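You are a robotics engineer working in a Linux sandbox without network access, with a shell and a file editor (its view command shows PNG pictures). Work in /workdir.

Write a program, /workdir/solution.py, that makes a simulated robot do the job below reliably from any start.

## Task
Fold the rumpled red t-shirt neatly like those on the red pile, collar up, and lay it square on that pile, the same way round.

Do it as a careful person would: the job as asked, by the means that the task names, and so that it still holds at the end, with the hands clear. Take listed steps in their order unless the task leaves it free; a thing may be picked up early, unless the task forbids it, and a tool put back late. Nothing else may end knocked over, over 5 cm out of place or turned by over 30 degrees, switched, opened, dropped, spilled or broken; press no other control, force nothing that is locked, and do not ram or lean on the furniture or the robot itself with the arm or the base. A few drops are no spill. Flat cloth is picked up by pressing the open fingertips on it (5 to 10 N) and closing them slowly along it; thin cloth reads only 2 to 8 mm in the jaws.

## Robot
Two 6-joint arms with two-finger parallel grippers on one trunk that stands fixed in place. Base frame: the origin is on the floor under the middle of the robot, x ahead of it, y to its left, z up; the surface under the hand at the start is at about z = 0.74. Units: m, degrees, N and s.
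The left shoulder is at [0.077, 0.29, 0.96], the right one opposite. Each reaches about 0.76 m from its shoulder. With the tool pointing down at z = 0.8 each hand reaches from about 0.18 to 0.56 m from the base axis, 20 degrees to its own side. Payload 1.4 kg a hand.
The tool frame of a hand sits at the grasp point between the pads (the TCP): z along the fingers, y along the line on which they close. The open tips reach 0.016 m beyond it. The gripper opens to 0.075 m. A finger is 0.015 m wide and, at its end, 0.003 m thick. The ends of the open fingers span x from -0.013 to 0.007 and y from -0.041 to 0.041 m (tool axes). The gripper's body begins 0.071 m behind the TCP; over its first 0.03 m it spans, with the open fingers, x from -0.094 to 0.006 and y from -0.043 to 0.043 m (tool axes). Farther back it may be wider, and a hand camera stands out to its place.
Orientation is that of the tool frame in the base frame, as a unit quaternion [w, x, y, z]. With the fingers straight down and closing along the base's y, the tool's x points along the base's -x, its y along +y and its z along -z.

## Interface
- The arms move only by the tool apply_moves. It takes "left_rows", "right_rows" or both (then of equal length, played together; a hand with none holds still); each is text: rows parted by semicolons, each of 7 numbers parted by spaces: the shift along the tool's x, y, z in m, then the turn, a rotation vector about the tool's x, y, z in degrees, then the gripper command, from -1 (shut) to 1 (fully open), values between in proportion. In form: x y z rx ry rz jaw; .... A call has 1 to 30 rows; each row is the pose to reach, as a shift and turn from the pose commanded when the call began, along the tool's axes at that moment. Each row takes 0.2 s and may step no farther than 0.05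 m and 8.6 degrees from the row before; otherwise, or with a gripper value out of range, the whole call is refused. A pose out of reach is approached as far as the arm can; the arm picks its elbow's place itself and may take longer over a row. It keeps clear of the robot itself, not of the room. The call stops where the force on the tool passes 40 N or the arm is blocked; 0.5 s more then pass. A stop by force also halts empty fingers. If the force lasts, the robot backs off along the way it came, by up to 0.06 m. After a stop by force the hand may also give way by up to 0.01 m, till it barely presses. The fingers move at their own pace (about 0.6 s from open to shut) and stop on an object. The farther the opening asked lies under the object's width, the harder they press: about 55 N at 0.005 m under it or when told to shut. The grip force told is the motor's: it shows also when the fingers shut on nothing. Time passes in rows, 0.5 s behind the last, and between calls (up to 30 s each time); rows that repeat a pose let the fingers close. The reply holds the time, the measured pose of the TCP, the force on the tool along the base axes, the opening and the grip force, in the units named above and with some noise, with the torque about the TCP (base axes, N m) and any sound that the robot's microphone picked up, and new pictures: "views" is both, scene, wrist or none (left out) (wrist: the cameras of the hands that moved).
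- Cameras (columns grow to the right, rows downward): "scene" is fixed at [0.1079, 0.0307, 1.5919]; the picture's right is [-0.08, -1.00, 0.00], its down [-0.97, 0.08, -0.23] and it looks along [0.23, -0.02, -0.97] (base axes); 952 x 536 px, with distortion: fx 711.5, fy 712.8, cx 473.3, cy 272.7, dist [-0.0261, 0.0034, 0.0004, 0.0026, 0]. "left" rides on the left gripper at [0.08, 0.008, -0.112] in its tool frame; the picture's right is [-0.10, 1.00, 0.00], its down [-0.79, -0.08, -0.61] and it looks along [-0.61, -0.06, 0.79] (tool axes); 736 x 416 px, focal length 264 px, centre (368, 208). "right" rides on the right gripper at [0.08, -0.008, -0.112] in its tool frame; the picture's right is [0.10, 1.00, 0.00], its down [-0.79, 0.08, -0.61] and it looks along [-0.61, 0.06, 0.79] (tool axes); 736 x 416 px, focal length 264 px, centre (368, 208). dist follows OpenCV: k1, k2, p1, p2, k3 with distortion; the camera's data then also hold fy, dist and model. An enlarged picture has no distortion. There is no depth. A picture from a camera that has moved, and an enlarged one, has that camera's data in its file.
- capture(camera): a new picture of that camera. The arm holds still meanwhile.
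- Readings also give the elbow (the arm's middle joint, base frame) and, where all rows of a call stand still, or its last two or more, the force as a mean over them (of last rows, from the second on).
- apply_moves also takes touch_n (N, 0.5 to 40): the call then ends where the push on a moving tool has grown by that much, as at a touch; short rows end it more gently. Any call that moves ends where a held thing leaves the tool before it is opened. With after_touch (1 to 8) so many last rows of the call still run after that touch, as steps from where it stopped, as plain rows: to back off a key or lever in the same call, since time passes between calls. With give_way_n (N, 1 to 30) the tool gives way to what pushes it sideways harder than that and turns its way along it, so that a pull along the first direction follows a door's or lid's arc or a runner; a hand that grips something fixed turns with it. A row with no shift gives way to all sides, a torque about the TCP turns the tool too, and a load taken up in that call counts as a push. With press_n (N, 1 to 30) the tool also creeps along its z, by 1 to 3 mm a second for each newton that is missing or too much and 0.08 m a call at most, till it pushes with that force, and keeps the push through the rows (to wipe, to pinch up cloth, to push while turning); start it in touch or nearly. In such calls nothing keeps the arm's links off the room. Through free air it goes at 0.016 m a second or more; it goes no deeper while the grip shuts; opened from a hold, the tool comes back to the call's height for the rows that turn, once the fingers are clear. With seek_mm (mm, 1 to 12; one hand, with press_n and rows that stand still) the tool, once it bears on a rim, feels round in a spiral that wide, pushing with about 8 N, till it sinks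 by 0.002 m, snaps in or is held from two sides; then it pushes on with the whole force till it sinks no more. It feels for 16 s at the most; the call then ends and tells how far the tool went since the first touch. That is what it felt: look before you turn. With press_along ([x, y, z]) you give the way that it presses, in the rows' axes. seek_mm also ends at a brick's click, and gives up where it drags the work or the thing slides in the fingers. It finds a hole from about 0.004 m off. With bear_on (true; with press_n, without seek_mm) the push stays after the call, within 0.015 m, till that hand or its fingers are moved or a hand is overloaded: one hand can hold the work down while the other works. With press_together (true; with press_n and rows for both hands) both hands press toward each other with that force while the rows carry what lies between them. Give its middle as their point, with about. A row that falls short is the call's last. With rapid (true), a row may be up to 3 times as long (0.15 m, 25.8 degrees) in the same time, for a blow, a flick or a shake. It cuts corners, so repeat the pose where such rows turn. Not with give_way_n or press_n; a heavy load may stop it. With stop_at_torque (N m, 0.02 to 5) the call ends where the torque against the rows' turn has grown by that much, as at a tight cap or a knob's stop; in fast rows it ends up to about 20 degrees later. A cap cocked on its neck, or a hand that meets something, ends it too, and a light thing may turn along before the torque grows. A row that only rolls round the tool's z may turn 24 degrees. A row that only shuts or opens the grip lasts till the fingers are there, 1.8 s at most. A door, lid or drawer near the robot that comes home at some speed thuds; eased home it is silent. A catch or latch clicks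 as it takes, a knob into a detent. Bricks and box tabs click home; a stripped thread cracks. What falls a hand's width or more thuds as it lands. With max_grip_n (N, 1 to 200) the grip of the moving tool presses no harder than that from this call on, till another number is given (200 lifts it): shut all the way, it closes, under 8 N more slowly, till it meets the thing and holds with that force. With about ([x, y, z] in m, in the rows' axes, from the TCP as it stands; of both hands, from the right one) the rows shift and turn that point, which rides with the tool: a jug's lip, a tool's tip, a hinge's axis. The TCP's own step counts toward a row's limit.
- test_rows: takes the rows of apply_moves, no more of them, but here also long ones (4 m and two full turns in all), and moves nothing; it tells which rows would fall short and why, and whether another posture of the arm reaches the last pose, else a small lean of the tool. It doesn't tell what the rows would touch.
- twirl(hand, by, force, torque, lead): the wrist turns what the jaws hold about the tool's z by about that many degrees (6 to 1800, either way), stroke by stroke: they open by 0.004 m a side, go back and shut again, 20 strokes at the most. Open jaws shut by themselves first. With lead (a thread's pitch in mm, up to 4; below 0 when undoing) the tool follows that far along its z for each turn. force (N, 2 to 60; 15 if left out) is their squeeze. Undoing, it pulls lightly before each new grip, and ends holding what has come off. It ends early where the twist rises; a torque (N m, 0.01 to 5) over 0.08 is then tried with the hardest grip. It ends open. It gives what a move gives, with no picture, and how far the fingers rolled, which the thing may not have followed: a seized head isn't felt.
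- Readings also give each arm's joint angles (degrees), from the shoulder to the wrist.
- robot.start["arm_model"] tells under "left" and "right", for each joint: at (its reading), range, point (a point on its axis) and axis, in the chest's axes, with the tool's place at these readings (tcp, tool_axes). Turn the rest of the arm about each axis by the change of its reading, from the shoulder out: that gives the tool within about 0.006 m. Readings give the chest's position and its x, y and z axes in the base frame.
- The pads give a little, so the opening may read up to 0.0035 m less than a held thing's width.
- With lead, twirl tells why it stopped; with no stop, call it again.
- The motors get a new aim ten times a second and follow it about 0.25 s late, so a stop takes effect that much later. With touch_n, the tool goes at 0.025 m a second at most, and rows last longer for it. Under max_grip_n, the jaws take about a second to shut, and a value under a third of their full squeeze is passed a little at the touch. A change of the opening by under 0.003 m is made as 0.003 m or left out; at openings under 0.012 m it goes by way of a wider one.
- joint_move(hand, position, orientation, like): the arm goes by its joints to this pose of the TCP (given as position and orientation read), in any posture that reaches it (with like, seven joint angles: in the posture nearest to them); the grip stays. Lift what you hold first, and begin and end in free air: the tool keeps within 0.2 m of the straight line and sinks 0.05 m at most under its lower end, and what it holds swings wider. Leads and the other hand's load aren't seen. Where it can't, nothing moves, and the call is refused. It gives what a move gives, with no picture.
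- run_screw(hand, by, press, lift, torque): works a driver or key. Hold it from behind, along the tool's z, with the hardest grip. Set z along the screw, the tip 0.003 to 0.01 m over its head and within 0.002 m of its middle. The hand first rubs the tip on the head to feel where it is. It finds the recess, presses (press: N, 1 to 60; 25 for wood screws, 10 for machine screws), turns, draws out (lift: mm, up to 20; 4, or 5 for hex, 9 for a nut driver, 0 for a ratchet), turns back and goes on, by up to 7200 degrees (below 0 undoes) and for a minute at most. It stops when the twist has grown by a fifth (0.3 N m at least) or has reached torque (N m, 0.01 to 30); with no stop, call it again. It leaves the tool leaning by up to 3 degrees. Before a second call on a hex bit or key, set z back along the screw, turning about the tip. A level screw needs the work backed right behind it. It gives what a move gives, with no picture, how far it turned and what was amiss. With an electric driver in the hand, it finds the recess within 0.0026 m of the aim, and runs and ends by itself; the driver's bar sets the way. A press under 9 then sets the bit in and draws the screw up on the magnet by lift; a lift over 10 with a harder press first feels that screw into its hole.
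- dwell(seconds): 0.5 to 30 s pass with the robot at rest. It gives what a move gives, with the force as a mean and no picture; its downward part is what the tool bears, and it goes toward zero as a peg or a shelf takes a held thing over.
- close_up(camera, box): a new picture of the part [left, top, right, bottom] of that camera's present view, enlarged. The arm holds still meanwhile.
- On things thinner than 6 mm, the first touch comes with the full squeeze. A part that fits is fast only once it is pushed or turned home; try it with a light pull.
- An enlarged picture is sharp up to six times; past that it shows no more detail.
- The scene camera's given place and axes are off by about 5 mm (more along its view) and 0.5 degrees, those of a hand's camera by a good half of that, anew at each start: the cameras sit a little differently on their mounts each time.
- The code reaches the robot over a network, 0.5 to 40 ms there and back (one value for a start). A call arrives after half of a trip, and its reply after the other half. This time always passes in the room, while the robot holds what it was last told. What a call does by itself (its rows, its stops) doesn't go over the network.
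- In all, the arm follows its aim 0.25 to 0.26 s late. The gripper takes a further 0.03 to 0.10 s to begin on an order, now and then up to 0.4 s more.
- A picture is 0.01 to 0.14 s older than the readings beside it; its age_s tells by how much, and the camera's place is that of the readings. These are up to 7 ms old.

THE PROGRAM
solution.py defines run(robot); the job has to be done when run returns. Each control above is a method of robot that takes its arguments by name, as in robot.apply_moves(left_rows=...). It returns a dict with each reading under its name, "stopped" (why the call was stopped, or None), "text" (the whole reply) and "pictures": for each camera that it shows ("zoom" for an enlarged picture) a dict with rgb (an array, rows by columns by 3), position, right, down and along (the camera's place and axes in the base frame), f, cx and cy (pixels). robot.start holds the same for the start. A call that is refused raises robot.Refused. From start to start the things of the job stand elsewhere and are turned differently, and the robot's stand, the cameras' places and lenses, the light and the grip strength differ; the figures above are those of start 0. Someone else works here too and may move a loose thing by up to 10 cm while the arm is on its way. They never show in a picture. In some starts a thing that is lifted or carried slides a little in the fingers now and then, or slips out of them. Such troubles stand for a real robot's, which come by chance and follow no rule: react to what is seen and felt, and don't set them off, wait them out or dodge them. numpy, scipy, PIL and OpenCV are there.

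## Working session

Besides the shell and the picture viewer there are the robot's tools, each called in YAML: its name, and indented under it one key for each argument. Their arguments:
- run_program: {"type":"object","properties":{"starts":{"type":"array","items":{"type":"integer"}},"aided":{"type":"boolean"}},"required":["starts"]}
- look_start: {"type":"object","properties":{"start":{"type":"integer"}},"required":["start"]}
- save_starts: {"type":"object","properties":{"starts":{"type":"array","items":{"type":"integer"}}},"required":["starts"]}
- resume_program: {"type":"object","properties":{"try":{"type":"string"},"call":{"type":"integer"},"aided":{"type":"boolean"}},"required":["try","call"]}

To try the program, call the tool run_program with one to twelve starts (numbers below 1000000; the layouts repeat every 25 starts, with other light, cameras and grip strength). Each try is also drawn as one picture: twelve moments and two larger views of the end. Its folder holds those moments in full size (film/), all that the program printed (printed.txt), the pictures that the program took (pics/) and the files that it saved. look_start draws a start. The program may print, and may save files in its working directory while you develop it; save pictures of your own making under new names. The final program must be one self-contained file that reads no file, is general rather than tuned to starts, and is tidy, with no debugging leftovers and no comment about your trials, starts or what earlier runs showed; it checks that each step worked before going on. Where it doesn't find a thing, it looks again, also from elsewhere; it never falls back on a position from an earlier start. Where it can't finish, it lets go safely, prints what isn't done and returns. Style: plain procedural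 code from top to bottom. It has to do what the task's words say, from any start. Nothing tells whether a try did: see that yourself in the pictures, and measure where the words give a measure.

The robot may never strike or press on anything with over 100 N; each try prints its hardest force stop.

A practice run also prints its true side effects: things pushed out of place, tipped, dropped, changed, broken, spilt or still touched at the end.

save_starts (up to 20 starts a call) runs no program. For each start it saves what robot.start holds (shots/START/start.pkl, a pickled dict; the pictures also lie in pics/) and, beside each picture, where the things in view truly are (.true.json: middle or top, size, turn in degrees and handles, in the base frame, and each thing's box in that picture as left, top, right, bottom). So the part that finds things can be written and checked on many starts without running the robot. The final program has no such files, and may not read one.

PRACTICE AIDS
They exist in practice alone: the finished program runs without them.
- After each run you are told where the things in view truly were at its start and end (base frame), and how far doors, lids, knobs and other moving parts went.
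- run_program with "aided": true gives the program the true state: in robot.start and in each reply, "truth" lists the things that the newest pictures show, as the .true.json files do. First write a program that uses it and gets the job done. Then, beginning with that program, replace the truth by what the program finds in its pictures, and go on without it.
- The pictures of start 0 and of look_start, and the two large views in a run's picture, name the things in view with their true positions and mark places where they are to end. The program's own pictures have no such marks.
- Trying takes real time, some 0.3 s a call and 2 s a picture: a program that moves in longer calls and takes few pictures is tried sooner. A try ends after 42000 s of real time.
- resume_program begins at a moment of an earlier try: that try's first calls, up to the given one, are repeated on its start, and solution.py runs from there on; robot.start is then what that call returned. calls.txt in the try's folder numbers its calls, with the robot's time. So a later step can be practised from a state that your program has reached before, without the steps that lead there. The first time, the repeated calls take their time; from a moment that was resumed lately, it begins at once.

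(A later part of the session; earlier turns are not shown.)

```bash
cd /workdir; cat src/d_see* src/e_find*
```

```text
# ---------------------------------------------------------------- pictures

def disc(radius):
    return cv2.getStructuringElement(cv2.MORPH_ELLIPSE, (2 * radius + 1, 2 * radius + 1))


def grown(mask, radius):
    return cv2.dilate(mask.astype(np.uint8), disc(radius)) > 0


def shrunk(mask, radius):
    return cv2.erode(mask.astype(np.uint8), disc(radius), borderValue=0) > 0


def patches(mask, least_area):
    """The connected parts of a chart's mask with their holes filled, the largest first."""
    borders = cv2.findContours(mask.astype(np.uint8), cv2.RETR_EXTERNAL, cv2.CHAIN_APPROX_SIMPLE)[0]
    borders = sorted((b for b in borders if cv2.contourArea(b) * CELL**2 > least_area), key=cv2.contourArea)
    return [cv2.fillPoly(np.zeros(mask.shape, np.uint8), [b], 1) > 0 for b in borders[::-1]]


def area(mask):
    return np.count_nonzero(mask) * CELL**2


def value_at(chart, points):
    cells = np.clip(np.rint((points - GRID[0, 0]) / CELL).astype(int), 0, np.array(chart.shape) - 1)
    return chart[cells[..., 0], cells[..., 1]]


def camera_axes(picture):
    return np.array([picture["right"], picture["down"], picture["along"]])


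def project(picture, points):
    """The column, row and depth at which points appear in a picture."""
    x, y, depth = np.moveaxis(((points - picture["position"]) @ camera_axes(picture).T).astype(np.float32), -1, 0)
    x, y = (np.clip(v / np.maximum(depth, 1e-4), -2, 2) for v in (x, y))
    k1, k2, p1, p2, k3 = picture.get("dist", np.zeros(5))
    r = x * x + y * y
    gain = 1 + r * (k1 + r * (k2 + r * k3))
    x, y = x * gain + 2 * p1 * x * y + p2 * (r + 2 * x * x), y * gain + p1 * (r + 2 * y * y) + 2 * p2 * x * y
    return picture["f"] * x + picture["cx"], picture.get("fy", picture["f"]) * y + picture["cy"], depth


def from_above(picture, image, height):
    """An image of the picture's size, charted as if all in it lay at that height over the table."""
    columns, rows, _ = project(picture, np.dstack([GRID, np.full(GRID.shape[:2], TABLE + height)]))
    return cv2.remap(image, columns.astype(np.float32), rows.astype(np.float32), cv2.INTER_NEAREST)


def behind_gripper(column, row, opening):
    """By how many pixels a place in a hand's picture lies within the outline of its own gripper."""
    halves = np.array([-150, 14, 52, 90, 160]) + opening * np.array([-900, 950, 1350, 1700, 700])
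    return np.minimum(np.interp(row, [0, 160, 225, 285, 310], halves) - np.abs(column - 368), row - 160)


def sort_colours(picture, camera):
    """What each pixel shows. The shirt's front is red; its back and its sleeves are pale."""
    red, green, blue = np.moveaxis(np.log(cv2.GaussianBlur(picture["rgb"].astype(np.float32), (0, 0), 1) + 4), -1, 0)
    redness = red - green - 0.55 * (green - blue)
    kinds = np.full(red.shape, OTHER, np.uint8)
    cloth = redness > 0.2 + np.maximum(green - blue - 0.4, 0) + 0.5 * np.maximum(3.4 - red, 0)
    if cloth.any():
        kinds[cloth] = PALE
        kinds[cloth & (cv2.blur(redness, (3, 3)) > 0.72 * np.percentile(redness[cloth], 70))] = RED
    kinds[blue - green > 0.03] = BLUE
    for hand in HANDS:
        if hand == camera:
            kinds[behind_gripper(*np.indices(kinds.shape)[::-1], state["reply"][hand + "_width"]) > 0] = UNSEEN
            continue
        for column, row, depth, radius in zip(*project(picture, arm_shape(hand, measured(hand))[1][0]), RADII):
            if depth > 0.08:
                cv2.circle(kinds, (int(column), int(row)), int(picture["f"] * (radius + 0.012) / depth), UNSEEN, -1)
    return kinds


def take_picture(camera):
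    picture = dict(state["robot"].capture(camera=camera)["pictures"][camera])
    picture["kinds"] = sort_colours(picture, camera)
    return picture


def chart_of(picture, height=0.006):
    return from_above(picture, picture["kinds"], height)


def overlook(hand, frame, size):
    """A pose from which the hand's camera sees a rectangle on the table, from as nearly above it as it can."""
    place, view, focal = state["mounts"][hand]
    leans = LEANS[length(LEANS) < 65]
    yaws = bearing(hand, frame) + np.arange(-105, 106, 15)
    poses = np.array([(0, 0, 0, yaw, *lean, 0) for yaw in yaws for lean in leans])
    axes = tool_axes(poses)
    marks = out_of(frame, [size * (i, j) for i in np.linspace(-0.5, 0.5, 5) for j in np.linspace(-0.5, 0.5, 5)])
    found = []
    for back, height in ((0, 0.42), (0.07, 0.42), (0.14, 0.4), (0.21, 0.38)):
        eye = np.r_[out_of(frame, [-back, 0]), TABLE + height]
        x, y, depth = np.moveaxis((np.c_[marks, np.full(len(marks), TABLE + 0.04)] - eye) @ axes @ view.T, -1, 0)
        column, row = 368 + focal * x / np.maximum(depth, 0.01), 208 + focal * y / np.maximum(depth, 0.01)
        free = np.min([-behind_gripper(column, row, 0), row, 416 - row, 350 - np.abs(column - 368)], (0, 2))
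        poses[:, :3] = eye - axes @ place
        cost = np.maximum(22 - free, 0) / 5 + np.maximum(0.015 - clearance(hand, poses), 0) * 2000 + back * 15
        cost += length(poses[:, 4:6]) / 60 + np.abs(poses[:, 3] - state[hand][3]) / 200
        found.append((cost.min(), poses[cost.argmin()].copy()))
    return min(found, key=lambda f: f[0])[1]


def edges(mask, seen):
    """The (row, column) places along a mask's edge where both sides are seen, and the way outward at each."""
    soft = cv2.GaussianBlur(mask.astype(np.float32), (0, 0), 1.2)
    at = np.nonzero((soft > 0.5) & ~shrunk(soft > 0.5, 1) & shrunk(seen, 5))
    outward = -unit(np.stack([slope[at] for slope in np.gradient(soft)], -1))
    return np.stack(at, -1) + outward / 2, outward


def corrected(picture, tip, error):
    """A hand's picture with its camera turned about the fingertips and shifted."""
    turn = Rotation.from_rotvec(error[3:]).as_matrix()
    axes = {name: turn @ picture[name] for name in ("right", "down", "along")}
    return dict(picture, position=tip + turn @ (picture["position"] - tip) + error[:3], **axes)


def landing(picture, pixels):
    """Where the rays through (row, column) places meet cloth that lies on the table."""
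    slopes = (pixels[:, ::-1] - [picture["cx"], picture["cy"]]) / picture["f"]
    rays = np.c_[slopes, np.ones(len(slopes))] @ camera_axes(picture)
    return picture["position"][:2] + rays[:, :2] * (picture["position"][2] - TABLE - 0.006) / np.maximum(-rays[:, 2:], 0.01)


def register(hand, picture, chart):
    """Fits the cloth's edges in a hand's picture to the chart: the hand's error, and the share of edges that fit."""
    cells, normals = edges(chart >= PALE, chart != UNSEEN)
    marks = GRID[0, 0] + cells * CELL
    pixels, outward = edges(picture["kinds"] >= PALE, picture["kinds"] != UNSEEN)
    tip, eye = measured(hand)[:3], picture["position"]
    spots = landing(picture, pixels)
    steep = length(spots - eye[:2]) < 2.5 * (eye[2] - TABLE)
    chosen = np.flatnonzero(steep & (inside(state["pile"], FOLDED_SIZE, spots) < -0.06))[::2]
    expected, spread = np.r_[-state["offset"], 0, 0, 0, 0], np.array([state["doubt"]] * 2 + [0.004] + [0.05] * 3)
    if len(chosen) < 30 or len(marks) < 30:
        return expected, 0
    pixels, outward, error = pixels[chosen], outward[chosen], expected
    tree = cKDTree(np.c_[marks, 0.02 * normals])
    for gate in np.geomspace(0.03, 0.004, 14):
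        spots = landing(corrected(picture, tip, error), pixels)
        steps = landing(corrected(picture, tip, error), pixels + outward) - spots
        nearest = tree.query(np.c_[spots, 0.02 * unit(steps)])[1]
        normal, miss = normals[nearest], spots - marks[nearest]
        charted = value_at(chart, spots) != UNSEEN
        slant = np.abs((normal * (spots - eye[:2])).sum(1)) / (eye[2] - TABLE)
        weight = charted * np.sqrt(np.minimum(length(steps), 0.002) / 0.01) / (0.0015 + 0.004 * slant + 0.01 * length(spots - tip[:2]))
        weight /= 1 + (length(miss) / gate) ** 2
        moved = [landing(corrected(picture, tip, error + 1e-4 * e), pixels) - spots for e in np.eye(6)]
        slopes = (np.array(moved) * normal).sum(-1).T / 1e-4
        system = np.vstack([slopes * weight[:, None], np.diag(1 / spread)])
        wanted = np.r_[-(miss * normal).sum(1) * weight, (expected - error) / spread]
        error = error + np.linalg.lstsq(system, wanted, rcond=None)[0]
    return error, np.count_nonzero(charted & (length(miss) < 0.005 + 0.006 * slant)) / max(np.count_nonzero(charted), 30)


# ---------------------------------------------------------------- the pile and the table

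def find_print(chart, garment):
    """The frame of the boat on a garment, at its hull and headed for the collar, and how much of it shows."""
    hulls = patches(garment & (chart == BLUE), 0.0003)
    if not hulls:
        return None, 0
    hull = GRID[hulls[0]]
    white = GRID[garment & (chart == OTHER)] - hull.mean(0)
    white = white[length(white) < 0.09]
    if len(white) < 150:
        return None, 0
    up = np.linalg.eigh(np.cov(hull.T))[1][:, 0]
    up *= np.sign(up @ white.mean(0))
    return np.r_[hull.mean(0), heading(up)], (len(hull) + len(white)) * CELL**2 / PRINT_AREA


def find_pile(picture):
    """The frame of the pile's top shirt as a picture shows it, or None."""
    chart = chart_of(picture, PILE_HEIGHT)
    near = length(GRID - state["pile"][:2]) < 0.22 if "pile" in state else True
    for patch in patches((chart >= PALE) & near, 0.012):
        boat, shown = find_print(chart, patch)
        if shown > 0.75 and area(patch) < 0.055:
            return np.r_[out_of(boat, [HULL_TO_MIDDLE, 0]), boat[2]]
    return None


def feel_for_pile():
    """Looks at the pile's print from just above it, and gives its middle as the hands reckon places."""
    pile = state["pile"]
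    middle = pile[:2] + state["offset"]
    for _ in range(3):
        wish = np.r_[middle - 0.035 * way(pile[2]), TABLE + PILE_HEIGHT + 0.045, pile[2], 0, 0, 0]
        travel(stance({"right": wish})[0])
        chart = chart_of(take_picture("right"), PILE_HEIGHT)
        hulls = patches((chart == BLUE) & (length(GRID - middle + HULL_TO_MIDDLE * way(pile[2])) < 0.1), 0.0002)
        if not hulls:
            break
        guess, middle = middle, GRID[hulls[0]].mean(0) + HULL_TO_MIDDLE * way(pile[2])
        dbg("pile felt", guess, middle, area(hulls[0]), (chart[grown(hulls[0], 2)] == UNSEEN).any())  # dbg
        if not (chart[grown(hulls[0], 2)] == UNSEEN).any():
            break
    return middle


def search_pile(scene):
    """Looks with the hands' cameras at places beside the shirt that the scene camera misses."""
    chart = chart_of(scene)
    cloth = patches(chart >= PALE, 0.012)
    centre = GRID[cloth[0] if cloth else chart != UNSEEN].mean(0)
    places = [centre + reach * way(angle) for angle, reach in ((-90, 0.3), (0, 0), (-45, 0.3), (90, 0.3), (45, 0.3))]
    for place in sorted(places, key=lambda p: (chart[length(GRID - p) < 0.16] != UNSEEN).all()):
        hand = "left" if place[1] > 0.1 else "right"
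        travel({hand: overlook(hand, np.r_[place, bearing(hand, place)], np.array([0.26, 0.3]))})
        pile = find_pile(take_picture(hand))
        dbg("search", place, pile)  # dbg
        if pile is not None:
            return pile
        park()
    return None


def find_table(scene, guess):
    """Fits the table's outline, which is brighter than what surrounds it, near a guess."""
    bright = np.log(cv2.GaussianBlur(scene["rgb"].astype(np.float32), (0, 0), 1.5)[..., :2].mean(-1) + 20)
    chart = chart_of(scene, 0)
    usable = shrunk((chart != UNSEEN) & (chart != RED), 6) & (GRID[..., 0] > 0.195)
    slopes = np.stack(np.gradient(from_above(scene, bright, 0)), -1)
    usable &= length(slopes) > 0.008
    places, slopes = GRID[usable], slopes[usable] / np.maximum(length(slopes[usable]), 0.03)[:, None]
    shifts = np.arange(-0.14, 0.14, 0.004)
    found = []
    for angle in guess[2] + np.arange(-9, 9.1, 0.5):
        frame = np.r_[guess[:2], angle]
        at, rise = into(frame, places), slopes @ way([angle, angle + 90]).T
        score, shift = 0, np.zeros(2)
        for axis in (0, 1):
            votes = -60 * np.abs(shifts[1:] - 0.002)
            for side in (1, -1):
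                weights = np.maximum(-side * rise[:, axis] - np.abs(rise[:, 1 - axis]), 0)
                weights *= np.abs(at[:, 1 - axis]) < TABLE_SIZE[1 - axis] / 2
                counts = np.histogram(at[:, axis] - side * TABLE_SIZE[axis] / 2, shifts, weights=weights)[0]
                votes = votes + np.convolve(counts, [0.25, 0.5, 0.25], "same")
            score, shift[axis] = score + votes.max(), shifts[votes.argmax()] + 0.002
        found.append((score, np.r_[out_of(frame, shift), angle]))
    return max(found, key=lambda f: f[0])[1]


def survey():
    """Finds the pile and the table that it lies on."""
    park()
    scene = take_picture("scene")
    pile = seen_from_above = find_pile(scene)
    if pile is None:
        pile = search_pile(scene)
    if pile is None:
        return False
    state["pile"] = pile
    state["table"] = find_table(scene, np.r_[out_of(pile, PILE_TO_TABLE_MIDDLE), pile[2]])
    if seen_from_above is None:
        pile[2] = state["table"][2]
        pile[:2] = feel_for_pile()
    in_view = from_above(scene, np.ones(scene["kinds"].shape, np.uint8), 0)
    state["in view"] = CELL * (cv2.distanceTransform(in_view, cv2.DIST_L2, 3) - cv2.distanceTransform(1 - in_view, cv2.DIST_L2, 3))
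    dbg("pile", pile, "table", state["table"], into(state["table"], pile[:2]))  # dbg
    return True


# ---------------------------------------------------------------- the shirt

def chart_beside_pile(picture):
    """A chart of the table in which the pile, and what it hides, counts as unseen."""
    chart, eye = chart_of(picture), picture["position"]
    for height in (0, PILE_HEIGHT):
        on_sight_line = GRID + (eye[:2] - GRID) * height / (eye[2] - TABLE)
        chart[inside(state["pile"], FOLDED_SIZE, on_sight_line) > -0.012] = UNSEEN
    return chart


def look():
    """Charts the shirt with the arms out of the way. A hand's camera adds what the scene camera misses."""
    park()
    scene = take_picture("scene")
    pile = find_pile(scene)
    if pile is not None and length((pile - state["pile"]) / [1, 1, 200]) < 0.14:
        state["pile"] = pile
    chart = chart_beside_pile(scene)
    on_table = inside(state["table"], TABLE_SIZE, GRID)
    for looks in range(3):
        found = patches(grown(shrunk((chart >= BLUE) & (on_table > -0.02), 1), 1) & grown(chart >= PALE, 8), 0.012)
        hidden = (chart == UNSEEN) & (on_table > 0.01) & (inside(state["pile"], FOLDED_SIZE, GRID) < -0.05)
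        missing = GRID[hidden & grown(found[0], 2)] if found else GRID[shrunk(hidden, 25) & (GRID[..., 0] > 0.2)]
        if len(missing) < 50 or looks == 2:
            break
        place = missing[length(missing - missing[0]) < 0.35].mean(0)
        hand = "left" if place[1] > 0 else "right"
        travel({hand: overlook(hand, np.r_[place, bearing(hand, place)], np.array([0.22, 0.22]))})
        picture = take_picture(hand)
        error, fit = register(hand, picture, chart)
        dbg("filled in", hand, place, error[:3], np.degrees(error[3:]).round(1), round(fit, 2))  # dbg
        chart = np.where(chart == UNSEEN, chart_beside_pile(corrected(picture, measured(hand)[:3], error)), chart)
    keep("look", chart=chart, mask=found[0] if found else None)  # dbg
    return describe(chart, found[0]) if found else None


def section(places, axis, at):
    """Where places begin and end along the line on which the coordinate of that axis has this value."""
    on_line = places[np.abs(places[:, axis] - at) < 0.003, 1 - axis]
    return np.array([on_line.min() - 0.001, on_line.max() + 0.001]) if len(on_line) else np.zeros(2)


def describe(chart, mask):
    """The shirt's outline and pale parts. Where its front shows, also its frame: the hull, the way to the neck."""
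    pale = [GRID[patch] for patch in patches(grown(shrunk(mask & (chart == PALE), 2), 2), 0.0002)]
    shirt = {"chart": chart, "mask": mask, "points": GRID[mask], "pale": pale, "frame": None, "neck": None}
    boat, shown = find_print(chart, mask)
    if shown < 0.55:
        return shirt
    necks = [part for part in pale if length(into(boat, part.mean(0)) - [0.16, 0]) < 0.05 and len(part) < 1000]
    if necks:
        shirt["neck"] = necks[0].mean(0)
        shirt["pale"] = [part for part in pale if part is not necks[0]]
    return dict(shirt, frame=boat)


def straightened(shirt, stations):
    """A frame along the middle of the shirt's outline at these distances ahead of the hull, and the shirt in it."""
    frame = shirt["frame"]
    for _ in range(2):
        places = into(frame, shirt["points"])
        slope, aside = np.polyfit(stations, [section(places, 0, at).mean() for at in stations], 1)
        frame = np.r_[out_of(frame, [0, aside]), frame[2] + np.degrees(np.arctan(slope))]
    return frame, into(frame, shirt["points"])
```

```bash
cd /workdir; cat src/f_plan* src/g_steps*
```

```text
# ---------------------------------------------------------------- where to lay the shirt

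def lack(room, scale=0.012):
    """A cost that is small where there is room to spare and grows fast where it is lacking."""
    return (1.5 * np.logaddexp(0, -room / scale)) ** 2


def reach_cost(hand, points, height=0.0, yaw=None):
    """How hard it is to get the fingertips to places. With a yaw, they are to pinch there."""
    radius, wall = length(points - BASE[hand][:2]), 0.04
    reach = np.sqrt(0.745**2 - (TABLE + height - BASE[hand][2]) ** 2)
    if yaw is not None:
        reach = 0.53 + 0.125 * np.cos(np.radians(np.maximum(np.abs(wrap(yaw - bearing(hand, points), 180)) - 12, 0)))
        wall = 0.07 + 0.05 * np.abs(np.sin(np.radians(yaw - state["table"][2])))
    return lack(reach - radius) + lack(radius - 0.2) + lack(points[..., 0] - 0.22) + lack(from_wall(points) - wall)


def pair_cost(left, right, height=0.0, yaw=None):
    """The same for both hands, each of which has to stay on its own side of the other's arm."""
    cost, crossed = 0, True
    for hand, own, other in (("left", left, right), ("right", right, left)):
        along, between = unit(own - BASE[hand][:2]), other - own
        aside = SIDE[hand] * (along[..., 1] * between[..., 0] - along[..., 0] * between[..., 1])
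        beyond = np.maximum((along * between).sum(-1), 0)
        cost = cost + reach_cost(hand, own, height, yaw) + lack(np.hypot(aside, beyond) - np.minimum(0.15, 0.7 * length(between)))
        crossed = crossed & (aside < 0)
    return cost + 100 * crossed


def frame_between(points):
    """The frame midway between the hands' places that has the left one to its left."""
    return np.r_[(points["left"][:2] + points["right"][:2]) / 2, wrap(heading(points["left"] - points["right"]) - 90)]


def plan(start, lay, side, next_grips):
    """The frame in which to end a lay, so that the shirt lies free, in view and in reach for one of the next grips."""
    frames = np.mgrid[0.21:0.74:0.015, -0.36:0.5:0.02, -97.5:98:7.5].reshape(3, -1).T
    frames = frames[inside(state["table"], TABLE_SIZE, frames[:, :2]) > 0]
    ahead, aside = side * way(frames[:, 2]), way(frames[:, 2] + 90)
    turn = np.abs(wrap(frames[:, 2] - start[2]))
    cost = (turn / 90) ** 2 + lack(100 - turn, 8)
    for toward, height, _ in lay["path"][:2] + lay["path"][-1:]:
        middle = frames[:, :2] + toward * ahead
        cost += pair_cost(middle + lay["span"] / 2 * aside, middle - lay["span"] / 2 * aside, height)
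    frames, ahead, aside, cost = (values[cost < cost.min() + 25] for values in (frames, ahead, aside, cost))
    for toward, left in lay["covers"]:
        place = frames[:, :2] + toward * ahead + left * aside
        cost += lack(-inside(state["pile"], FOLDED_SIZE, place) - 0.015) + lack(from_wall(place) - 0.01)
        cost += 0.3 * lack(inside(state["table"], TABLE_SIZE, place)) + 0.03 * lack(value_at(state["in view"], place), 0.03)
    choices = []
    for grips in next_grips:
        left, right = (frames[:, :2] + toward * ahead + left * aside for toward, left in grips[:2])
        on_table = sum(lack(inside(state["table"], TABLE_SIZE, place) - 0.02) for place in (left, right))
        choices.append(1.5 * pair_cost(left, right, 0, frames[:, 2] + side * grips[2]) + on_table)
    cost += np.min(choices, 0) if choices else 0
    dbg("plan", start, "->", frames[cost.argmin()], "side", side, "cost", cost.min().round(1))  # dbg
    return frames[cost.argmin()]


def assign(pairs, yaw=None):
    """Of pairs of places, the easiest to pinch, shared out among the hands, and its cost."""
    choices = [dict(zip(HANDS, pair[::order])) for pair in pairs for order in (1, -1)]
    costs = [pair_cost(c["left"], c["right"], 0, frame_between(c)[2] if yaw is None else yaw) for c in choices]
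    return choices[int(np.argmin(costs))], min(costs)


# ---------------------------------------------------------------- taking the shirt up and laying it down

def grip_stance(points, yaw, opening, later):
    """Pinching poses at the places, each hand that way round which also suits the later (frame, height, span)s."""
    start = frame_between(points) if len(points) == 2 else None
    found = []
    for flips in np.ndindex(*[2] * len(points)):
        yaws = {hand: yaw + 180 * flip for hand, flip in zip(points, flips)}
        goals, strain = stance({hand: pose_at(points[hand], 0, yaws[hand], opening) for hand in points}, level=True)
        cost = strain
        for frame, height, span in later if strain < 80 else ():
            cost += 0.5 * min(stance(side_by_side(frame, height, span, {h: yaws[h] - start[2] for h in HANDS}))[1], 60)
        found.append((cost + 100 * (strain >= 80), strain, goals))
    _, strain, goals = min(found, key=lambda f: f[0])
    dbg("stance", {h: g[3:6].round() for h, g in goals.items()}, [(round(float(f[0])), round(float(f[1]))) for f in found])  # dbg
    return goals if strain < 50 else None


def aim(chart, points, goals):
    """Hovers over the goals and corrects them by the hands' own pictures. Fails if the shirt has been moved."""
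    hovers = {hand: pose_at(points[hand], 0.06, goal[3], goal[6]) for hand, goal in goals.items()}
    if len(hovers) == 2:
        across = points["left"] - points["right"]
        for hand in HANDS:
            hovers[hand][:2] += SIDE[hand] * max(0.11 - length(across) / 2, 0) * unit(across)
    if not travel(stance(hovers)[0]):
        return False
    offsets = {}
    for hand in goals:
        picture = take_picture(hand)
        error, fit = register(hand, picture, chart)
        keep("aim", hand=hand, picture=picture, chart=chart, point=points[hand])  # dbg
        dbg("register", hand, "offset", -error[:3], np.degrees(error[3:]).round(1), "fit", round(fit, 2))  # dbg
        if fit > 0.55 and length(error[:2] + state["offset"]) < 0.05:
            offsets[hand] = -error[:2]
    state["misfits"] = 0 if offsets else state["misfits"] + 1
    if offsets:
        state["offset"] = state["offset"] + np.clip(np.mean(list(offsets.values()), 0) - state["offset"], -state["doubt"], state["doubt"])
        state["doubt"] = max(0.7 * state["doubt"], 0.006)
    for hand, goal in goals.items():
        goal[:2] = points[hand] + offsets.get(hand, state["offset"]) - 0.00015 * goal[4:6]
    return state["misfits"] != 1


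def grasp(shirt, points, yaw, opening, later=()):
    """Pinches the shirt at the places, and tries a little farther in where the fingers come up empty."""
    goals = grip_stance(points, yaw, opening, later)
    if goals is None or not (aim(shirt["chart"], points, goals) or any(map(holds, HANDS))):
        return False
    for _ in range(3):
        pinch(goals)
        goals = {hand: goal for hand, goal in goals.items() if not holds(hand)}
        if not goals:
            return True
        for hand, goal in goals.items():
            goal[:2] += 0.007 * unit(shirt["points"].mean(0) - points[hand])
    return False


def side_by_side(frame, height, span, twists, rise=0.0):
    """Wished poses for hands that hold cloth on either side of a frame, the left one higher by the rise."""
    return {hand: pose_at(out_of(frame, [0, SIDE[hand] * span / 2]), height + SIDE[hand] * rise / 2, frame[2] + twists[hand])
            for hand in HANDS}


def ahead_of(frame, by):
    return np.r_[out_of(frame, [by, 0]), frame[2]]


def hold():
    """The frame between the hands, their distance and their yaws in that frame."""
    frame = frame_between(present()) - np.r_[state["offset"], 0]
    return frame, length((state["left"] - state["right"])[:2]), {hand: state[hand][3] - frame[2] for hand in HANDS}


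def hang_and_lay(lay, end, side, upper="left"):
    """Lifts the shirt till it hangs taut between the hands, and draws it onto the table along the lay's path."""
    start, span, twists = hold()
    path = [(ahead_of(end, side * toward), height, SIDE[upper] * rise) for toward, height, rise in lay["path"]]
    top, height, rise = path[0]
    span = max(span, 0.335) if lay is BY_CORNERS else span + 0.01 * (lay is TO_AND_FRO)
    halfway = start + np.r_[(top - start)[:2], wrap(top[2] - start[2])] / 2
    wishes = [side_by_side(halfway, 0.58 * height, span, twists), side_by_side(top, height, span, twists, rise)]
    lifted = move(raised(present(), 0.044), *stances(wishes))
    if lifted and all(map(holds, HANDS)):
        span = tauten(lay["span"] + 0.01 * (lay is not BY_CORNERS))
    legs = stances(side_by_side(frame, height, span, twists, rise) for frame, height, rise in path)
    if state["left"][2] < TABLE + 0.1:
        move(raised(present(), TABLE + 0.015 - state["left"][2]))
    elif any(map(holds, HANDS)) and not move(*legs) and any(map(holds, HANDS)) and state["left"][2] > TABLE + 0.1:
        move(*legs)


def relay(shirt, points, yaw, opening, lay, side, next_grips, upper="left"):
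    end = plan(frame_between(points), lay, side, next_grips)
    later = [(ahead_of(end, side * toward), height, lay["span"]) for toward, height, _ in (lay["path"][0], lay["path"][-1])]
    if grasp(shirt, points, yaw, opening, later):
        hang_and_lay(lay, end, side, upper)
    let_go()


def trailing_side(points, shirt):
    """On which side of the line between the hands most of the shirt lies: 1 beyond it, -1 before it."""
    return 1 if into(frame_between(points), shirt["points"].mean(0))[0] > 0 else -1


# ---------------------------------------------------------------- opening the shirt

def cuff_of(shirt, sleeve):
    """Where to pinch a sleeve: a little within its outermost corner."""
    corner = sleeve[np.argmax(length(sleeve - shirt["points"].mean(0)))]
    return corner + 0.033 * unit(unit(sleeve.mean(0) - corner) + unit(shirt["points"].mean(0) - corner))


def rim_of(shirt, angle):
    """Where to pinch the shirt's outermost part in a direction."""
    corner = shirt["points"][np.argmax(shirt["points"] @ way(angle))]
    return corner + 0.021 * unit(shirt["points"][length(shirt["points"] - corner) < 0.05].mean(0) - corner)


def open_heap(shirt):
    """Draws aside the cloth that covers a peeping cuff, takes that cuff as well, and spreads the shirt by the two."""
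    if area(shirt["mask"]) > 0.05 or not shirt["pale"] or len(shirt["pale"][0]) > 900:
        return False
    peeping = shirt["pale"][0].mean(0)
    outward = heading(peeping - shirt["points"].mean(0))
    cover = rim_of(shirt, outward + 42)
    dbg("OPEN HEAP", outward, cover)  # dbg
    if grasp(shirt, {"right": cover}, outward + 67, 0.03):
        angles = outward + np.arange(100, 161, 10)
        ends = cover + 0.19 * way(angles)
        end = ends[np.argmin(reach_cost("right", ends, 0.1) + lack(ends[:, 0] - 0.25) + np.arange(len(ends)) * 0.15)]
        yaw = state["right"][3]
        move(raised(present(["right"]), 0.088), stance({"right": pose_at(end, 0.103, yaw - 40)})[0])
        chart = chart_beside_pile(take_picture("scene"))
        found = patches((chart >= PALE) & (length(GRID - peeping) < 0.25), 0.008)
        shirt = describe(chart, found[0]) if found else None
        keep("look", chart=chart, mask=found[0] if found else None)  # dbg
        if holds("right") and shirt and shirt["pale"]:
            cuff = cuff_of(shirt, shirt["pale"][0])
            if grasp(shirt, {"left": cuff}, outward + 12, 0.03):
                hang_and_lay(BY_CORNERS, plan(hold()[0], BY_CORNERS, 1, [((0, 0.18), (0.3, -0.01), 55)]), 1)
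    let_go()
    return True


def spread_by_cuffs(shirt):
    """Hangs the shirt by both cuffs and lays it down with its front up."""
    if shirt["frame"] is None:
        return False
    sleeves = [[part for part in shirt["pale"] if 400 < len(part) < 4000
                and length(into(shirt["frame"], part.mean(0)) - [0.07, 0.17 * side]) < 0.1] for side in (1, -1)]
    if not all(sleeves):
        return False
    cuffs = [cuff_of(shirt, parts[0]) for parts in sleeves]
    points, cost = assign([cuffs])
    dbg("CUFFS", points, cost)  # dbg
    if cost > 30:
        return False
    side = -1 if points["left"] is cuffs[0] else 1
    yaw = frame_between(points)[2]
    relay(shirt, points, yaw - 0.4 * np.clip(yaw, -60, 60), 0.035, BY_CUFFS, side, [((0.27, 0.14), (0.27, -0.14), 0)])
    return True


def smooth_by_hem(shirt):
    """Hangs the shirt by the corners of its hem, which lays it down flat."""
    if shirt["frame"] is None:
        return False
    frame, places = straightened(shirt, np.arange(-0.17, -0.02, 0.02))
    if not all(0.26 < np.ptp(section(places, 0, at)) < 0.35 for at in (-0.18, -0.12, -0.06)):
        return False
    corners = []
    for side in (1, -1):
        at = section(places, 1, side * 0.12)[0] + 0.021
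        corners.append(out_of(frame, [at, side * (max(side * section(places, 0, at)) - 0.014)]))
    points, cost = assign([corners])
    dbg("HEM", points, cost)  # dbg
    if cost > 30 or length(corners[0] - corners[1]) < 0.21:
        return False
    lines = [((0.37, side * 0.08), (0, side * 0.085))[::order] + (0,) for side in (1, -1) for order in (1, -1)]
    relay(shirt, points, frame[2], 0.045, BY_HEM, trailing_side(points, shirt), lines)
    return True


def shake_out(shirt):
    """Hangs a shirt of no known shape by two far-apart places of its rim, and turns it over if its back is up."""
    rim = [rim_of(shirt, angle + 7 * state["round"]) for angle in range(0, 360, 20)]
    pairs = [(a, b) for i, a in enumerate(rim) for b in rim[:i]]
    points = min((assign([pair]) for pair in pairs), key=lambda c: c[1] - 60 * min(length(c[0]["left"] - c[0]["right"]), 0.4))[0]
    back_up = sum(map(len, shirt["pale"])) > 0.55 * len(shirt["points"])
    dbg("SHAKE", points, back_up)  # dbg
    relay(shirt, points, frame_between(points)[2], 0.03, BY_CUFFS, trailing_side(points, shirt) * (-1 if back_up else 1), [])
    return True


# ---------------------------------------------------------------- folding it

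def fold_sides(shirt):
    """Hangs a flat shirt from one fold line and lays it to and fro, which turns both sides under."""
    if shirt["neck"] is None:
        return False
    frame, places = straightened(shirt, np.arange(-0.19, -0.02, 0.02))
    neck = into(frame, shirt["neck"])
    widths = np.array([np.ptp(section(places, 0, at)) for at in (-0.2, -0.14, -0.08, -0.03)])
    lengths = np.array([np.ptp(section(places, 1, at)) for at in (-0.085, 0.085)])
    bare = all(abs(into(frame, part.mean(0))[1]) > 0.125 for part in shirt["pale"])
    dbg("flat?", neck, widths, lengths, bare)  # dbg
    if not (bare and neck[0] > 0.142 and abs(neck[1]) < 0.025 and lengths.min() > 0.378 and np.abs(widths - 0.314).max() < 0.032):
        return False
    lines = []
    for side in (1, -1):
        shoulder, hem = neck[1] + side * 0.083, side * 0.088
        lines.append([out_of(frame, [section(places, 1, shoulder)[1] - 0.017, shoulder]),
                      out_of(frame, [section(places, 1, hem)[0] + 0.017, hem])])
    points, cost = assign(lines, frame[2])
    dbg("SIDES", frame, points, cost)  # dbg
    if cost > 30:
        return False
    upper = max(HANDS, key=lambda hand: into(frame, points[hand])[0])
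    side = trailing_side(points, shirt)
    relay(shirt, points, frame[2], 0.03, TO_AND_FRO, side, [((0.018, 0), (0.155, 0))[::side * SIDE[upper]] + (0,)], upper)
    return True


def as_strip(shirt):
    """The frame in the middle of the last fold, and the width there, if the shirt lies as a neat strip."""
    if shirt["frame"] is None:
        return None
    frame, places = straightened(shirt, np.arange(-0.2, 0.13, 0.02))
    widths = np.array([np.ptp(section(places, 0, at)) for at in np.arange(-0.2, 0.15, 0.03)])
    ends = section(places, 1, 0)
    dbg("strip?", frame, shirt["frame"], "widths", widths, "ends", ends, "neck", None if shirt["neck"] is None else into(frame, shirt["neck"]), [len(p) for p in shirt["pale"]])  # dbg
    if widths.max() > 0.235 or widths.min() < 0.12 or np.ptp(ends) < 0.38:
        return None
    at = ends[1] - 0.228
    return np.r_[out_of(frame, [at, section(places, 0, at).mean()]), frame[2]], np.ptp(section(places, 0, at))


def within_reach(frame, height, span):
    """The frame shifted, rather sideways than back, till both hands reach, and how far to the left it went."""
    shifts = np.mgrid[-0.08:0.001:0.004, -0.12:0.121:0.004].reshape(2, -1).T
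    cost = length(shifts / [0.01, 0.04]) ** 2
    for hand in HANDS:
        radius = length(out_of(frame, shifts + [0, SIDE[hand] * span / 2]) + state["offset"] - BASE[hand][:2])
        cost += 1e5 * np.maximum(np.hypot(radius, TABLE + height - BASE[hand][2]) - 0.768, 0)
    shift = shifts[cost.argmin()]
    return np.r_[out_of(frame, shift), frame[2]], shift[1]


def lay_on_pile(shirt, fold, width, pile):
    """Lifts the strip across its middle, so that it hangs doubled, and lays it on the pile, collar first."""
    points = {hand: out_of(fold, [0, SIDE[hand] * (width / 2 - 0.018)]) for hand in HANDS}
    span = width - 0.036
    path = [(*within_reach(ahead_of(pile, ahead), height, span), height) for ahead, height in ONTO_PILE]
    dbg("ONTO PILE", fold, width, pile, np.array([into(pile, p[0][:2]) for p in path]).T.ravel())  # dbg
    if not grasp(shirt, points, fold[2] + 90, 0.05, [(frame, height, span) for frame, _, height in (path[0], path[-1])]):
        return False
    start, _, twists = hold()
    leans = {hand: into(np.r_[0, 0, start[2]], state[hand][4:6]) - [0, SIDE[hand] * 12] for hand in HANDS}
    all_wishes = []
    for frame, aside, height in [(start, 0, 0.26), ((start + path[0][0]) / 2, 0, 0.29)] + path:
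        tilt = np.arcsin(np.clip(aside / 0.21, -0.5, 0.5)) * (height > 0.15)
        wishes = side_by_side(frame, height, span * np.cos(tilt), twists, -span * np.sin(tilt))
        for hand in HANDS:
            wishes[hand][4:6] = out_of(np.r_[0, 0, frame[2]], leans[hand] - [0, np.degrees(tilt)])
        all_wishes.append(wishes)
    legs = [raised(present(), 0.044), *stances(all_wishes)]
    for hand in HANDS: dbg("   legs", *[leg[hand][3:6].round().astype(int) for leg in legs])  # dbg
    return move(*legs[:4]) and all(map(holds, HANDS)) and move(*legs[3:])


def run(robot):
    state.update(robot=robot, reply=robot.start, offset=np.zeros(2), doubt=0.015, misfits=0, mounts={})
    for hand in HANDS:
        state[hand] = measured(hand)
        picture, axes = robot.start["pictures"][hand], tool_axes(state[hand])[0]
        state["mounts"][hand] = (picture["position"] - state[hand][:3]) @ axes, camera_axes(picture) @ axes, picture["f"]
    if not survey():
        print("Not done: the pile of folded shirts was not found.")
        return
    for state["round"] in range(7):
        shirt = look()
        if shirt is None:
            print("Not done: the shirt was not found.")
            return
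        strip = as_strip(shirt)
        if strip:
            zoom(shirt["points"])  # dbg
            above = overlook("right", state["pile"], FOLDED_SIZE + 0.06)
            travel({"right": above})
            before = take_picture("right")
            pile = np.r_[feel_for_pile() - state["offset"], state["pile"][2]]
            laid = lay_on_pile(shirt, *strip, pile)
            let_go()
            if laid:
                take_picture("scene")  # dbg
                zoom(out_of(state["pile"], [(a, b) for a in (-0.14, 0.14) for b in (-0.13, 0.13)]))  # dbg
                travel({"right": above})
                keep("final", before=before, after=take_picture("right"))  # dbg
                return
        else:
            fold_sides(shirt) or smooth_by_hem(shirt) or spread_by_cuffs(shirt) or open_heap(shirt) or shake_out(shirt)
    take_picture("scene")  # dbg
def zoom(points):  # dbg
    c, r, _ = project(state["robot"].start["pictures"]["scene"], np.c_[points, np.full(len(points), 0.77)])  # dbg
    box = [int(max(c.min() - 10, 0)), int(max(r.min() - 10, 0)), int(min(c.max() + 10, 951)), int(min(r.max() + 10, 535))]  # dbg
    if box[2] - box[0] > 60 and box[3] - box[1] > 60: state["robot"].close_up(camera="scene", box=box)  # dbg
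```

```bash
cd /workdir; cat dev/mock.py; cat dev/mocks.sh dev/build.sh dev/ed.py dev/sheet.py dev/z.py dev/u.py dev/last.sh; ls runs | tail -5; ls runs/039_start100
```

```text
"""mock robot: kinematic, with flat textures for the cloth. usage: mock.py start [v]"""
import sys,os,json,time; sys.path.insert(0,'/workdir/dev'); sys.path.insert(0,'/workdir')
import numpy as np, cv2, u
from scipy.spatial.transform import Rotation as Rot
import solution as S
def tex(f,z,frame,seed):
    p=u.load(f); rgb=S.from_above(p,p['rgb'],z); L=np.log(cv2.GaussianBlur(rgb.astype(np.float32),(0,0),.6)+4)
    R=L[...,0]-L[...,1]-.55*(L[...,1]-L[...,2])
    m=[m for m in S.patches(R>0.2,0.01) if S.value_at(m,np.array(seed))][0]
    return np.dstack([rgb,m.astype(np.uint8)*255]),np.array(frame,float)
R='/workdir/runs/'
TEX=dict(heap=tex('/workdir/shots/0/pics/000_scene.png',0.01,(0.372,0.009,0),(0.37,0)),
 pile=tex('/workdir/shots/19/pics/000_scene.png',0.042,(0.658,0.028,46),(0.658,0.026)),
 pulled=tex(R+'022_start125/pics/015_scene.png',0.006,(0.39,0.17,0),(0.4,0.05)),
 U=tex(R+'022_start125/pics/015_scene.png',0.006,(0.26,0.02,0),(0.4,0.05)),
 A=tex(R+'022_start125/pics/027_scene.png',0.006,(0.572,0.1,0),(0.4,0.05)),
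 flat=tex(R+'022_start125/pics/036_scene.png',0.006,(0.212,0.1,0),(0.4,0.05)),
 strip=tex(R+'030_start100/pics/051_scene.png',0.006,(0.48,0.026,-35),(0.42,0.06)))
class Robot:
    Refused=ValueError
    def __init__(s,n):
        st=u.start(n); s.start=st; s.t=0; s.calls=0; s.rng=np.random.default_rng(n)
        s.P={h:[np.array(st[h+'_position']),Rot.from_quat(np.roll(st[h+'_orientation'],-1)).as_matrix()] for h in S.HANDS}; s.w={h:0.075 for h in S.HANDS}
        s.mount={h:((st['pictures'][h]['position']-s.P[h][0])@s.P[h][1],S.camera_axes(st['pictures'][h])@s.P[h][1]) for h in S.HANDS}
        T=[t for c in ('scene','right','left') for t in json.load(open(f'/workdir/shots/{n%25}/pics/000_{c}.true.json'))['things']]
        p=max((t for t in T if t['name'].startswith('folded')),key=lambda t:t['centre'][2]); h=[t for t in T if t['name']=='red t-shirt'][0]
        s.pile=np.r_[p['centre'][:2],p['yaw']+90]; s.table=np.r_[S.out_of(np.r_[s.pile[:2],round(s.pile[2]/45)*45],(0.057,0.297)),round(s.pile[2]/45)*45]
        h0=[t for t in json.load(open('/workdir/shots/0/pics/000_scene.true.json'))['things'] if t['name']=='red t-shirt'][0]
        a=lambda h:S.heading(np.array(h['own_corners'][3])-h['own_corners'][2])
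        s.heap=np.r_[h['centre'][:2],S.wrap(a(h)-a(h0))]; s.cloth=('heap',s.heap,(1,1)); s.err={h:Rot.from_rotvec(s.rng.normal(0,0.04,3)).as_matrix() for h in S.HANDS}; s.off=np.r_[s.rng.normal(0,0.008,2),0]
    def rep(s):
        r=dict(time_s=round(s.t,1),stopped=None,text='',pictures={})
        for h in S.HANDS:
            r.update({h+'_position':list(s.P[h][0]),h+'_orientation':list(np.roll(Rot.from_matrix(s.P[h][1]).as_quat(),1)),h+'_width':max(s.w[h],0.003*(s.tip(h)[2]<2)),h+'_contact_force':[0,0,12]})
        return r
    def tip(s,h): return s.P[h][0]+S.TIP*s.P[h][1][:,2]
    def apply_moves(s,**k):
        rows={h:[np.array(x.split(),float) for x in k[h+'_rows'].split(';')] for h in S.HANDS if h+'_rows' in k}; P0=dict(s.P); n=len(next(iter(rows.values())))
        for i in range(n):
            both=all(w<1e-3 for w in s.w.values())
            for h in rows:
                v=rows[h][i]; p,A=P0[h]; new=[p+A@v[:3],A@Rot.from_rotvec(np.radians(v[3:6])).as_matrix()]
                assert np.linalg.norm(new[0]-s.P[h][0])<0.05*(1+k['rapid']) and np.degrees(Rot.from_matrix(new[1].T@s.P[h][1]).magnitude())<8.6*(1+k['rapid']),(new,s.P[h])
                s.P[h]=new; s.w[h]=(v[6]+1)*0.0375
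            fr=S.frame_between({h:s.tip(h) for h in S.HANDS})
            if s.cloth[0]=='heap' and s.w['right']<1e-3 and s.tip('right')[2]<0.75: s.cloth=('pulled',s.heap,(1,1))
            if both and s.tip('left')[2]>0.85: s.last=fr
            if both and s.tip('left')[2]<0.745 and s.cloth[0]=='flat': s.up=1 if S.into(s.cloth[1],s.tip('left')[:2])[0]>0.2 else -1
            if both and s.w['left']>1e-3:
                side=np.sign(S.into(fr,s.last[:2])[0]); nx=dict(pulled='U',U='A',A='flat',flat='strip',strip='pile',pile='pile')[s.cloth[0]]
                s.cloth=(nx,fr,(-side,s.up) if nx=='strip' else (1,1))
                if nx=='pile': s.cloth=(nx,S.ahead_of(fr,0.093),(1,1)); print('   landed',S.into(s.pile,s.cloth[1][:2]),round(fr[2]-s.pile[2],1))
        s.t+=0.2*n+0.5; s.calls+=1; return s.rep()
    def capture(s,camera,**k):
        t0=time.process_time(); p=dict(s.start['pictures'][camera]); pos=p['position']+s.off; A=S.camera_axes(p)
        if camera!='scene':
            q,M=s.P[camera]; p['position']=q+M@s.mount[camera][0]; A=s.mount[camera][1]@M.T; p['right'],p['down'],p['along']=A
            pos=q+s.err[camera]@(p['position']-q); A=A@s.err[camera].T
        else: p['dist']=np.zeros(5); p['fy']=p['f']
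        H,W=p['rgb'].shape[:2]; v,c=np.indices((H,W)); d=np.dstack([(c-p['cx'])/p['f'],(v-p['cy'])/p['f'],np.ones((H,W))])@A
        at=lambda z: pos[:2]+d[...,:2]*(pos[2]-S.TABLE-z)/np.maximum(-d[...,2:],1e-3)
        im=np.where((S.inside(s.table,S.TABLE_SIZE,at(0))>0)[...,None],np.uint8([185,175,150]),np.uint8([130,120,105]))
        for (name,fr,mir),z in ((('pile',s.pile,(1,1)),0.042),(s.cloth,0.06 if s.cloth[0]=='pile' else 0.006)):
            T,f0=TEX[name]; g=((S.out_of(f0,S.into(fr,at(z))*mir)-S.GRID[0,0])/S.CELL).astype(np.float32)
            w=cv2.remap(T,g[...,1],g[...,0],cv2.INTER_LINEAR); im=np.where(w[...,3:]>128,w[...,:3],im)
        p['rgb']=im; r=s.rep(); r['pictures']={camera:p}; s.pics.append(cv2.resize(im[...,::-1],(368,208))); s.rt+=time.process_time()-t0; return r
    def close_up(s,**k): pass
for n in map(int,sys.argv[1].split(',')):
    os.makedirs(f'/tmp/dry_start{n}',exist_ok=True); os.chdir(f'/tmp/dry_start{n}'); open('log.txt','w'); S.state.clear(); S.keep=lambda *a,**k:0
    r=Robot(n); r.pics=[]; r.rt=0; t=time.process_time(); print('== start',n,'pile',r.pile,'heap',r.heap,'off',r.off)
    try: S.run(r)
    finally:
        print('   sim',round(r.t,1),'calls',r.calls,'cpu',round(time.process_time()-t-r.rt,1),flush=True); u.tile(r.pics,5,'/workdir/pics/a.png')
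        os.system("grep -E '!!|plan|SHAKE|search|filled|ONTO|stance' log.txt|cut -c1-200" if len(sys.argv)<3 else "cut -c1-240 log.txt")
#!/bin/bash
cd /workdir; dev/build.sh; (python3 dev/mock.py $1 > /tmp/o1 2>&1 & python3 dev/mock.py $2 >/tmp/o2 2>&1; wait); cat /tmp/o1 /tmp/o2 | sed 's/array//g; s/  */ /g' | grep -v -E "${3:-XXX}"
#!/bin/bash
cd /workdir; cat src/?_*.py > solution.py
def sub(f,*pairs):
    import glob
    f=glob.glob(f'/workdir/src/{f}_*.py')[0]; s=open(f).read()
    for a,b in zip(pairs[::2],pairs[1::2]):
        assert s.count(a)==1,(f,s.count(a),a); s=s.replace(a,b)
    open(f,'w').write(s)
def fn(name,text):
    "replace function"
    import glob,re
    for f in glob.glob('/workdir/src/?_*.py'):
        s=open(f).read(); m=re.search(rf'^def {name}\(.*?(?=\n+^\S|\n*\Z)',s,re.S|re.M)
        if m:
            open(f,'w').write(s[:m.start()]+text.strip('\n')+s[m.end():] if text else s[:m.start()]+s[m.end():].lstrip('\n')); return
    raise KeyError(name)
import sys; sys.path.insert(0,'/workdir/dev')
from u import *
# sheet.py runglob [pattern] [cols] [width] [slice]
runs=sorted(glob.glob(f'/workdir/runs/{sys.argv[1]}'),key=lambda s:(len(s),s))
pat=sys.argv[2] if len(sys.argv)>2 else '*'
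n=int(sys.argv[3]) if len(sys.argv)>3 else 3
W=int(sys.argv[4]) if len(sys.argv)>4 else 600
sl=sys.argv[5] if len(sys.argv)>5 else ':'
ims=[]
for run in runs:
  fs=[f for f in sorted(glob.glob(f'{run}/pics/*{pat.replace("top","scene")}.png')) if not os.path.basename(f).startswith('000')]
  for f in eval(f'fs[{sl}]'):
    if pat=='top': im=top(load(f),x=(0.1,0.75),y=(-0.45,0.45),res=0.9/W)
    else: im=cv2.imread(f); im=cv2.resize(im,(W,int(W*im.shape[0]/im.shape[1])),interpolation=cv2.INTER_AREA)
    cv2.putText(im,run.split('start')[-1]+':'+os.path.basename(f)[:3],(25,30),0,0.6,(0,255,0),2); ims.append(im)
tile(ims,n,'/workdir/pics/a.png')
import sys; sys.path.insert(0,'/workdir/dev')
from u import *
# z.py run x0 x1 y0 y1 res cols slice
a=sys.argv; ims=[]
for run in sorted(glob.glob(f'/workdir/runs/{a[1]}'),key=lambda s:(len(s),s)):
    fs=sorted(glob.glob(f'{run}/pics/*scene.png'))
    for f in eval(f'fs[{a[8]}]'):
        im=top(load(f),x=(float(a[2]),float(a[3])),y=(float(a[4]),float(a[5])),res=float(a[6]),z=float(a[9]) if len(a)>9 else 0.745)
        cv2.putText(im,run.split('/')[-1]+':'+os.path.basename(f)[:3],(25,30),0,0.5,(0,160,0),2); ims.append(im)
tile(ims,int(a[7]),'/workdir/pics/a.png')
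import numpy as np, cv2, json, pickle, glob, os
def load(path):
    d=json.load(open(path[:-4]+'.json'))
    for k in ('position','right','down','along','dist'):
        if k in d: d[k]=np.array(d[k],float)
    d['rgb']=cv2.imread(path)[:,:,::-1].copy()
    return d
def start(s): return pickle.load(open(f'/workdir/shots/{s}/start.pkl','rb'))
def proj(c,P):
    P=np.asarray(P,float)-c['position']
    z=np.maximum(P@c['along'],1e-3);x=P@c['right']/z;y=P@c['down']/z
    if 'dist' in c:
        k1,k2,p1,p2,k3=c['dist'];r=x*x+y*y;g=1+k1*r+k2*r*r+k3*r**3
        x,y=x*g+2*p1*x*y+p2*(r+2*x*x),y*g+p1*(r+2*y*y)+2*p2*x*y
    return np.stack([c['f']*x+c['cx'],c.get('fy',c['f'])*y+c['cy']],-1)
def top(c,z=0.74,x=(0,0.95),y=(-0.7,0.7),res=0.002,grid=True):
    X,Y=np.meshgrid(np.arange(x[1],x[0],-res),np.arange(y[1],y[0],-res),indexing='ij')
    uv=proj(c,np.stack([X,Y,X*0+z],-1)).astype(np.float32)
    im=cv2.remap(c['rgb'][:,:,::-1].copy(),uv[...,0],uv[...,1],cv2.INTER_LINEAR)
    if grid:
        for gx in np.arange(np.ceil(x[0]*10),x[1]*10+.01)/10:
            r=int(round((x[1]-gx)/res)); cv2.putText(im,f'{gx:.1f}',(0,r+4),0,0.4,(255,255,0))
            for gy in np.arange(np.ceil(y[0]*10),y[1]*10+.01)/10:
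                q=int(round((y[1]-gy)/res)); cv2.drawMarker(im,(q,r),(255,255,0),0,5)
                cv2.putText(im,f'{gy:.1f}',(q-12,10),0,0.4,(255,255,0))
    return im
def tile(ims,n,path):
    h=max(i.shape[0] for i in ims);w=max(i.shape[1] for i in ims)
    ims=[cv2.copyMakeBorder(i,0,h-i.shape[0],0,w-i.shape[1],0) for i in ims]
    while len(ims)%n: ims.append(ims[0]*0)
    cv2.imwrite(path,np.vstack([np.hstack(ims[i:i+n]) for i in range(0,len(ims),n)]))
cd /workdir; date; d=$(ls runs | tail -1 | cut -c1-3); for r in runs/${d}_*; do echo $r; grep -v truth $r/log.txt | tail -${1:-20} | cut -c1-${5:-190}; done; python3 dev/sheet.py "${d}_*" top ${2:-3} ${3:-520} ${4:-1:}
035_start100
036_start100
037_start100
038_start100
039_start100
calls.txt
film
film.png
log.txt
pics
printed.txt
solution.py
```

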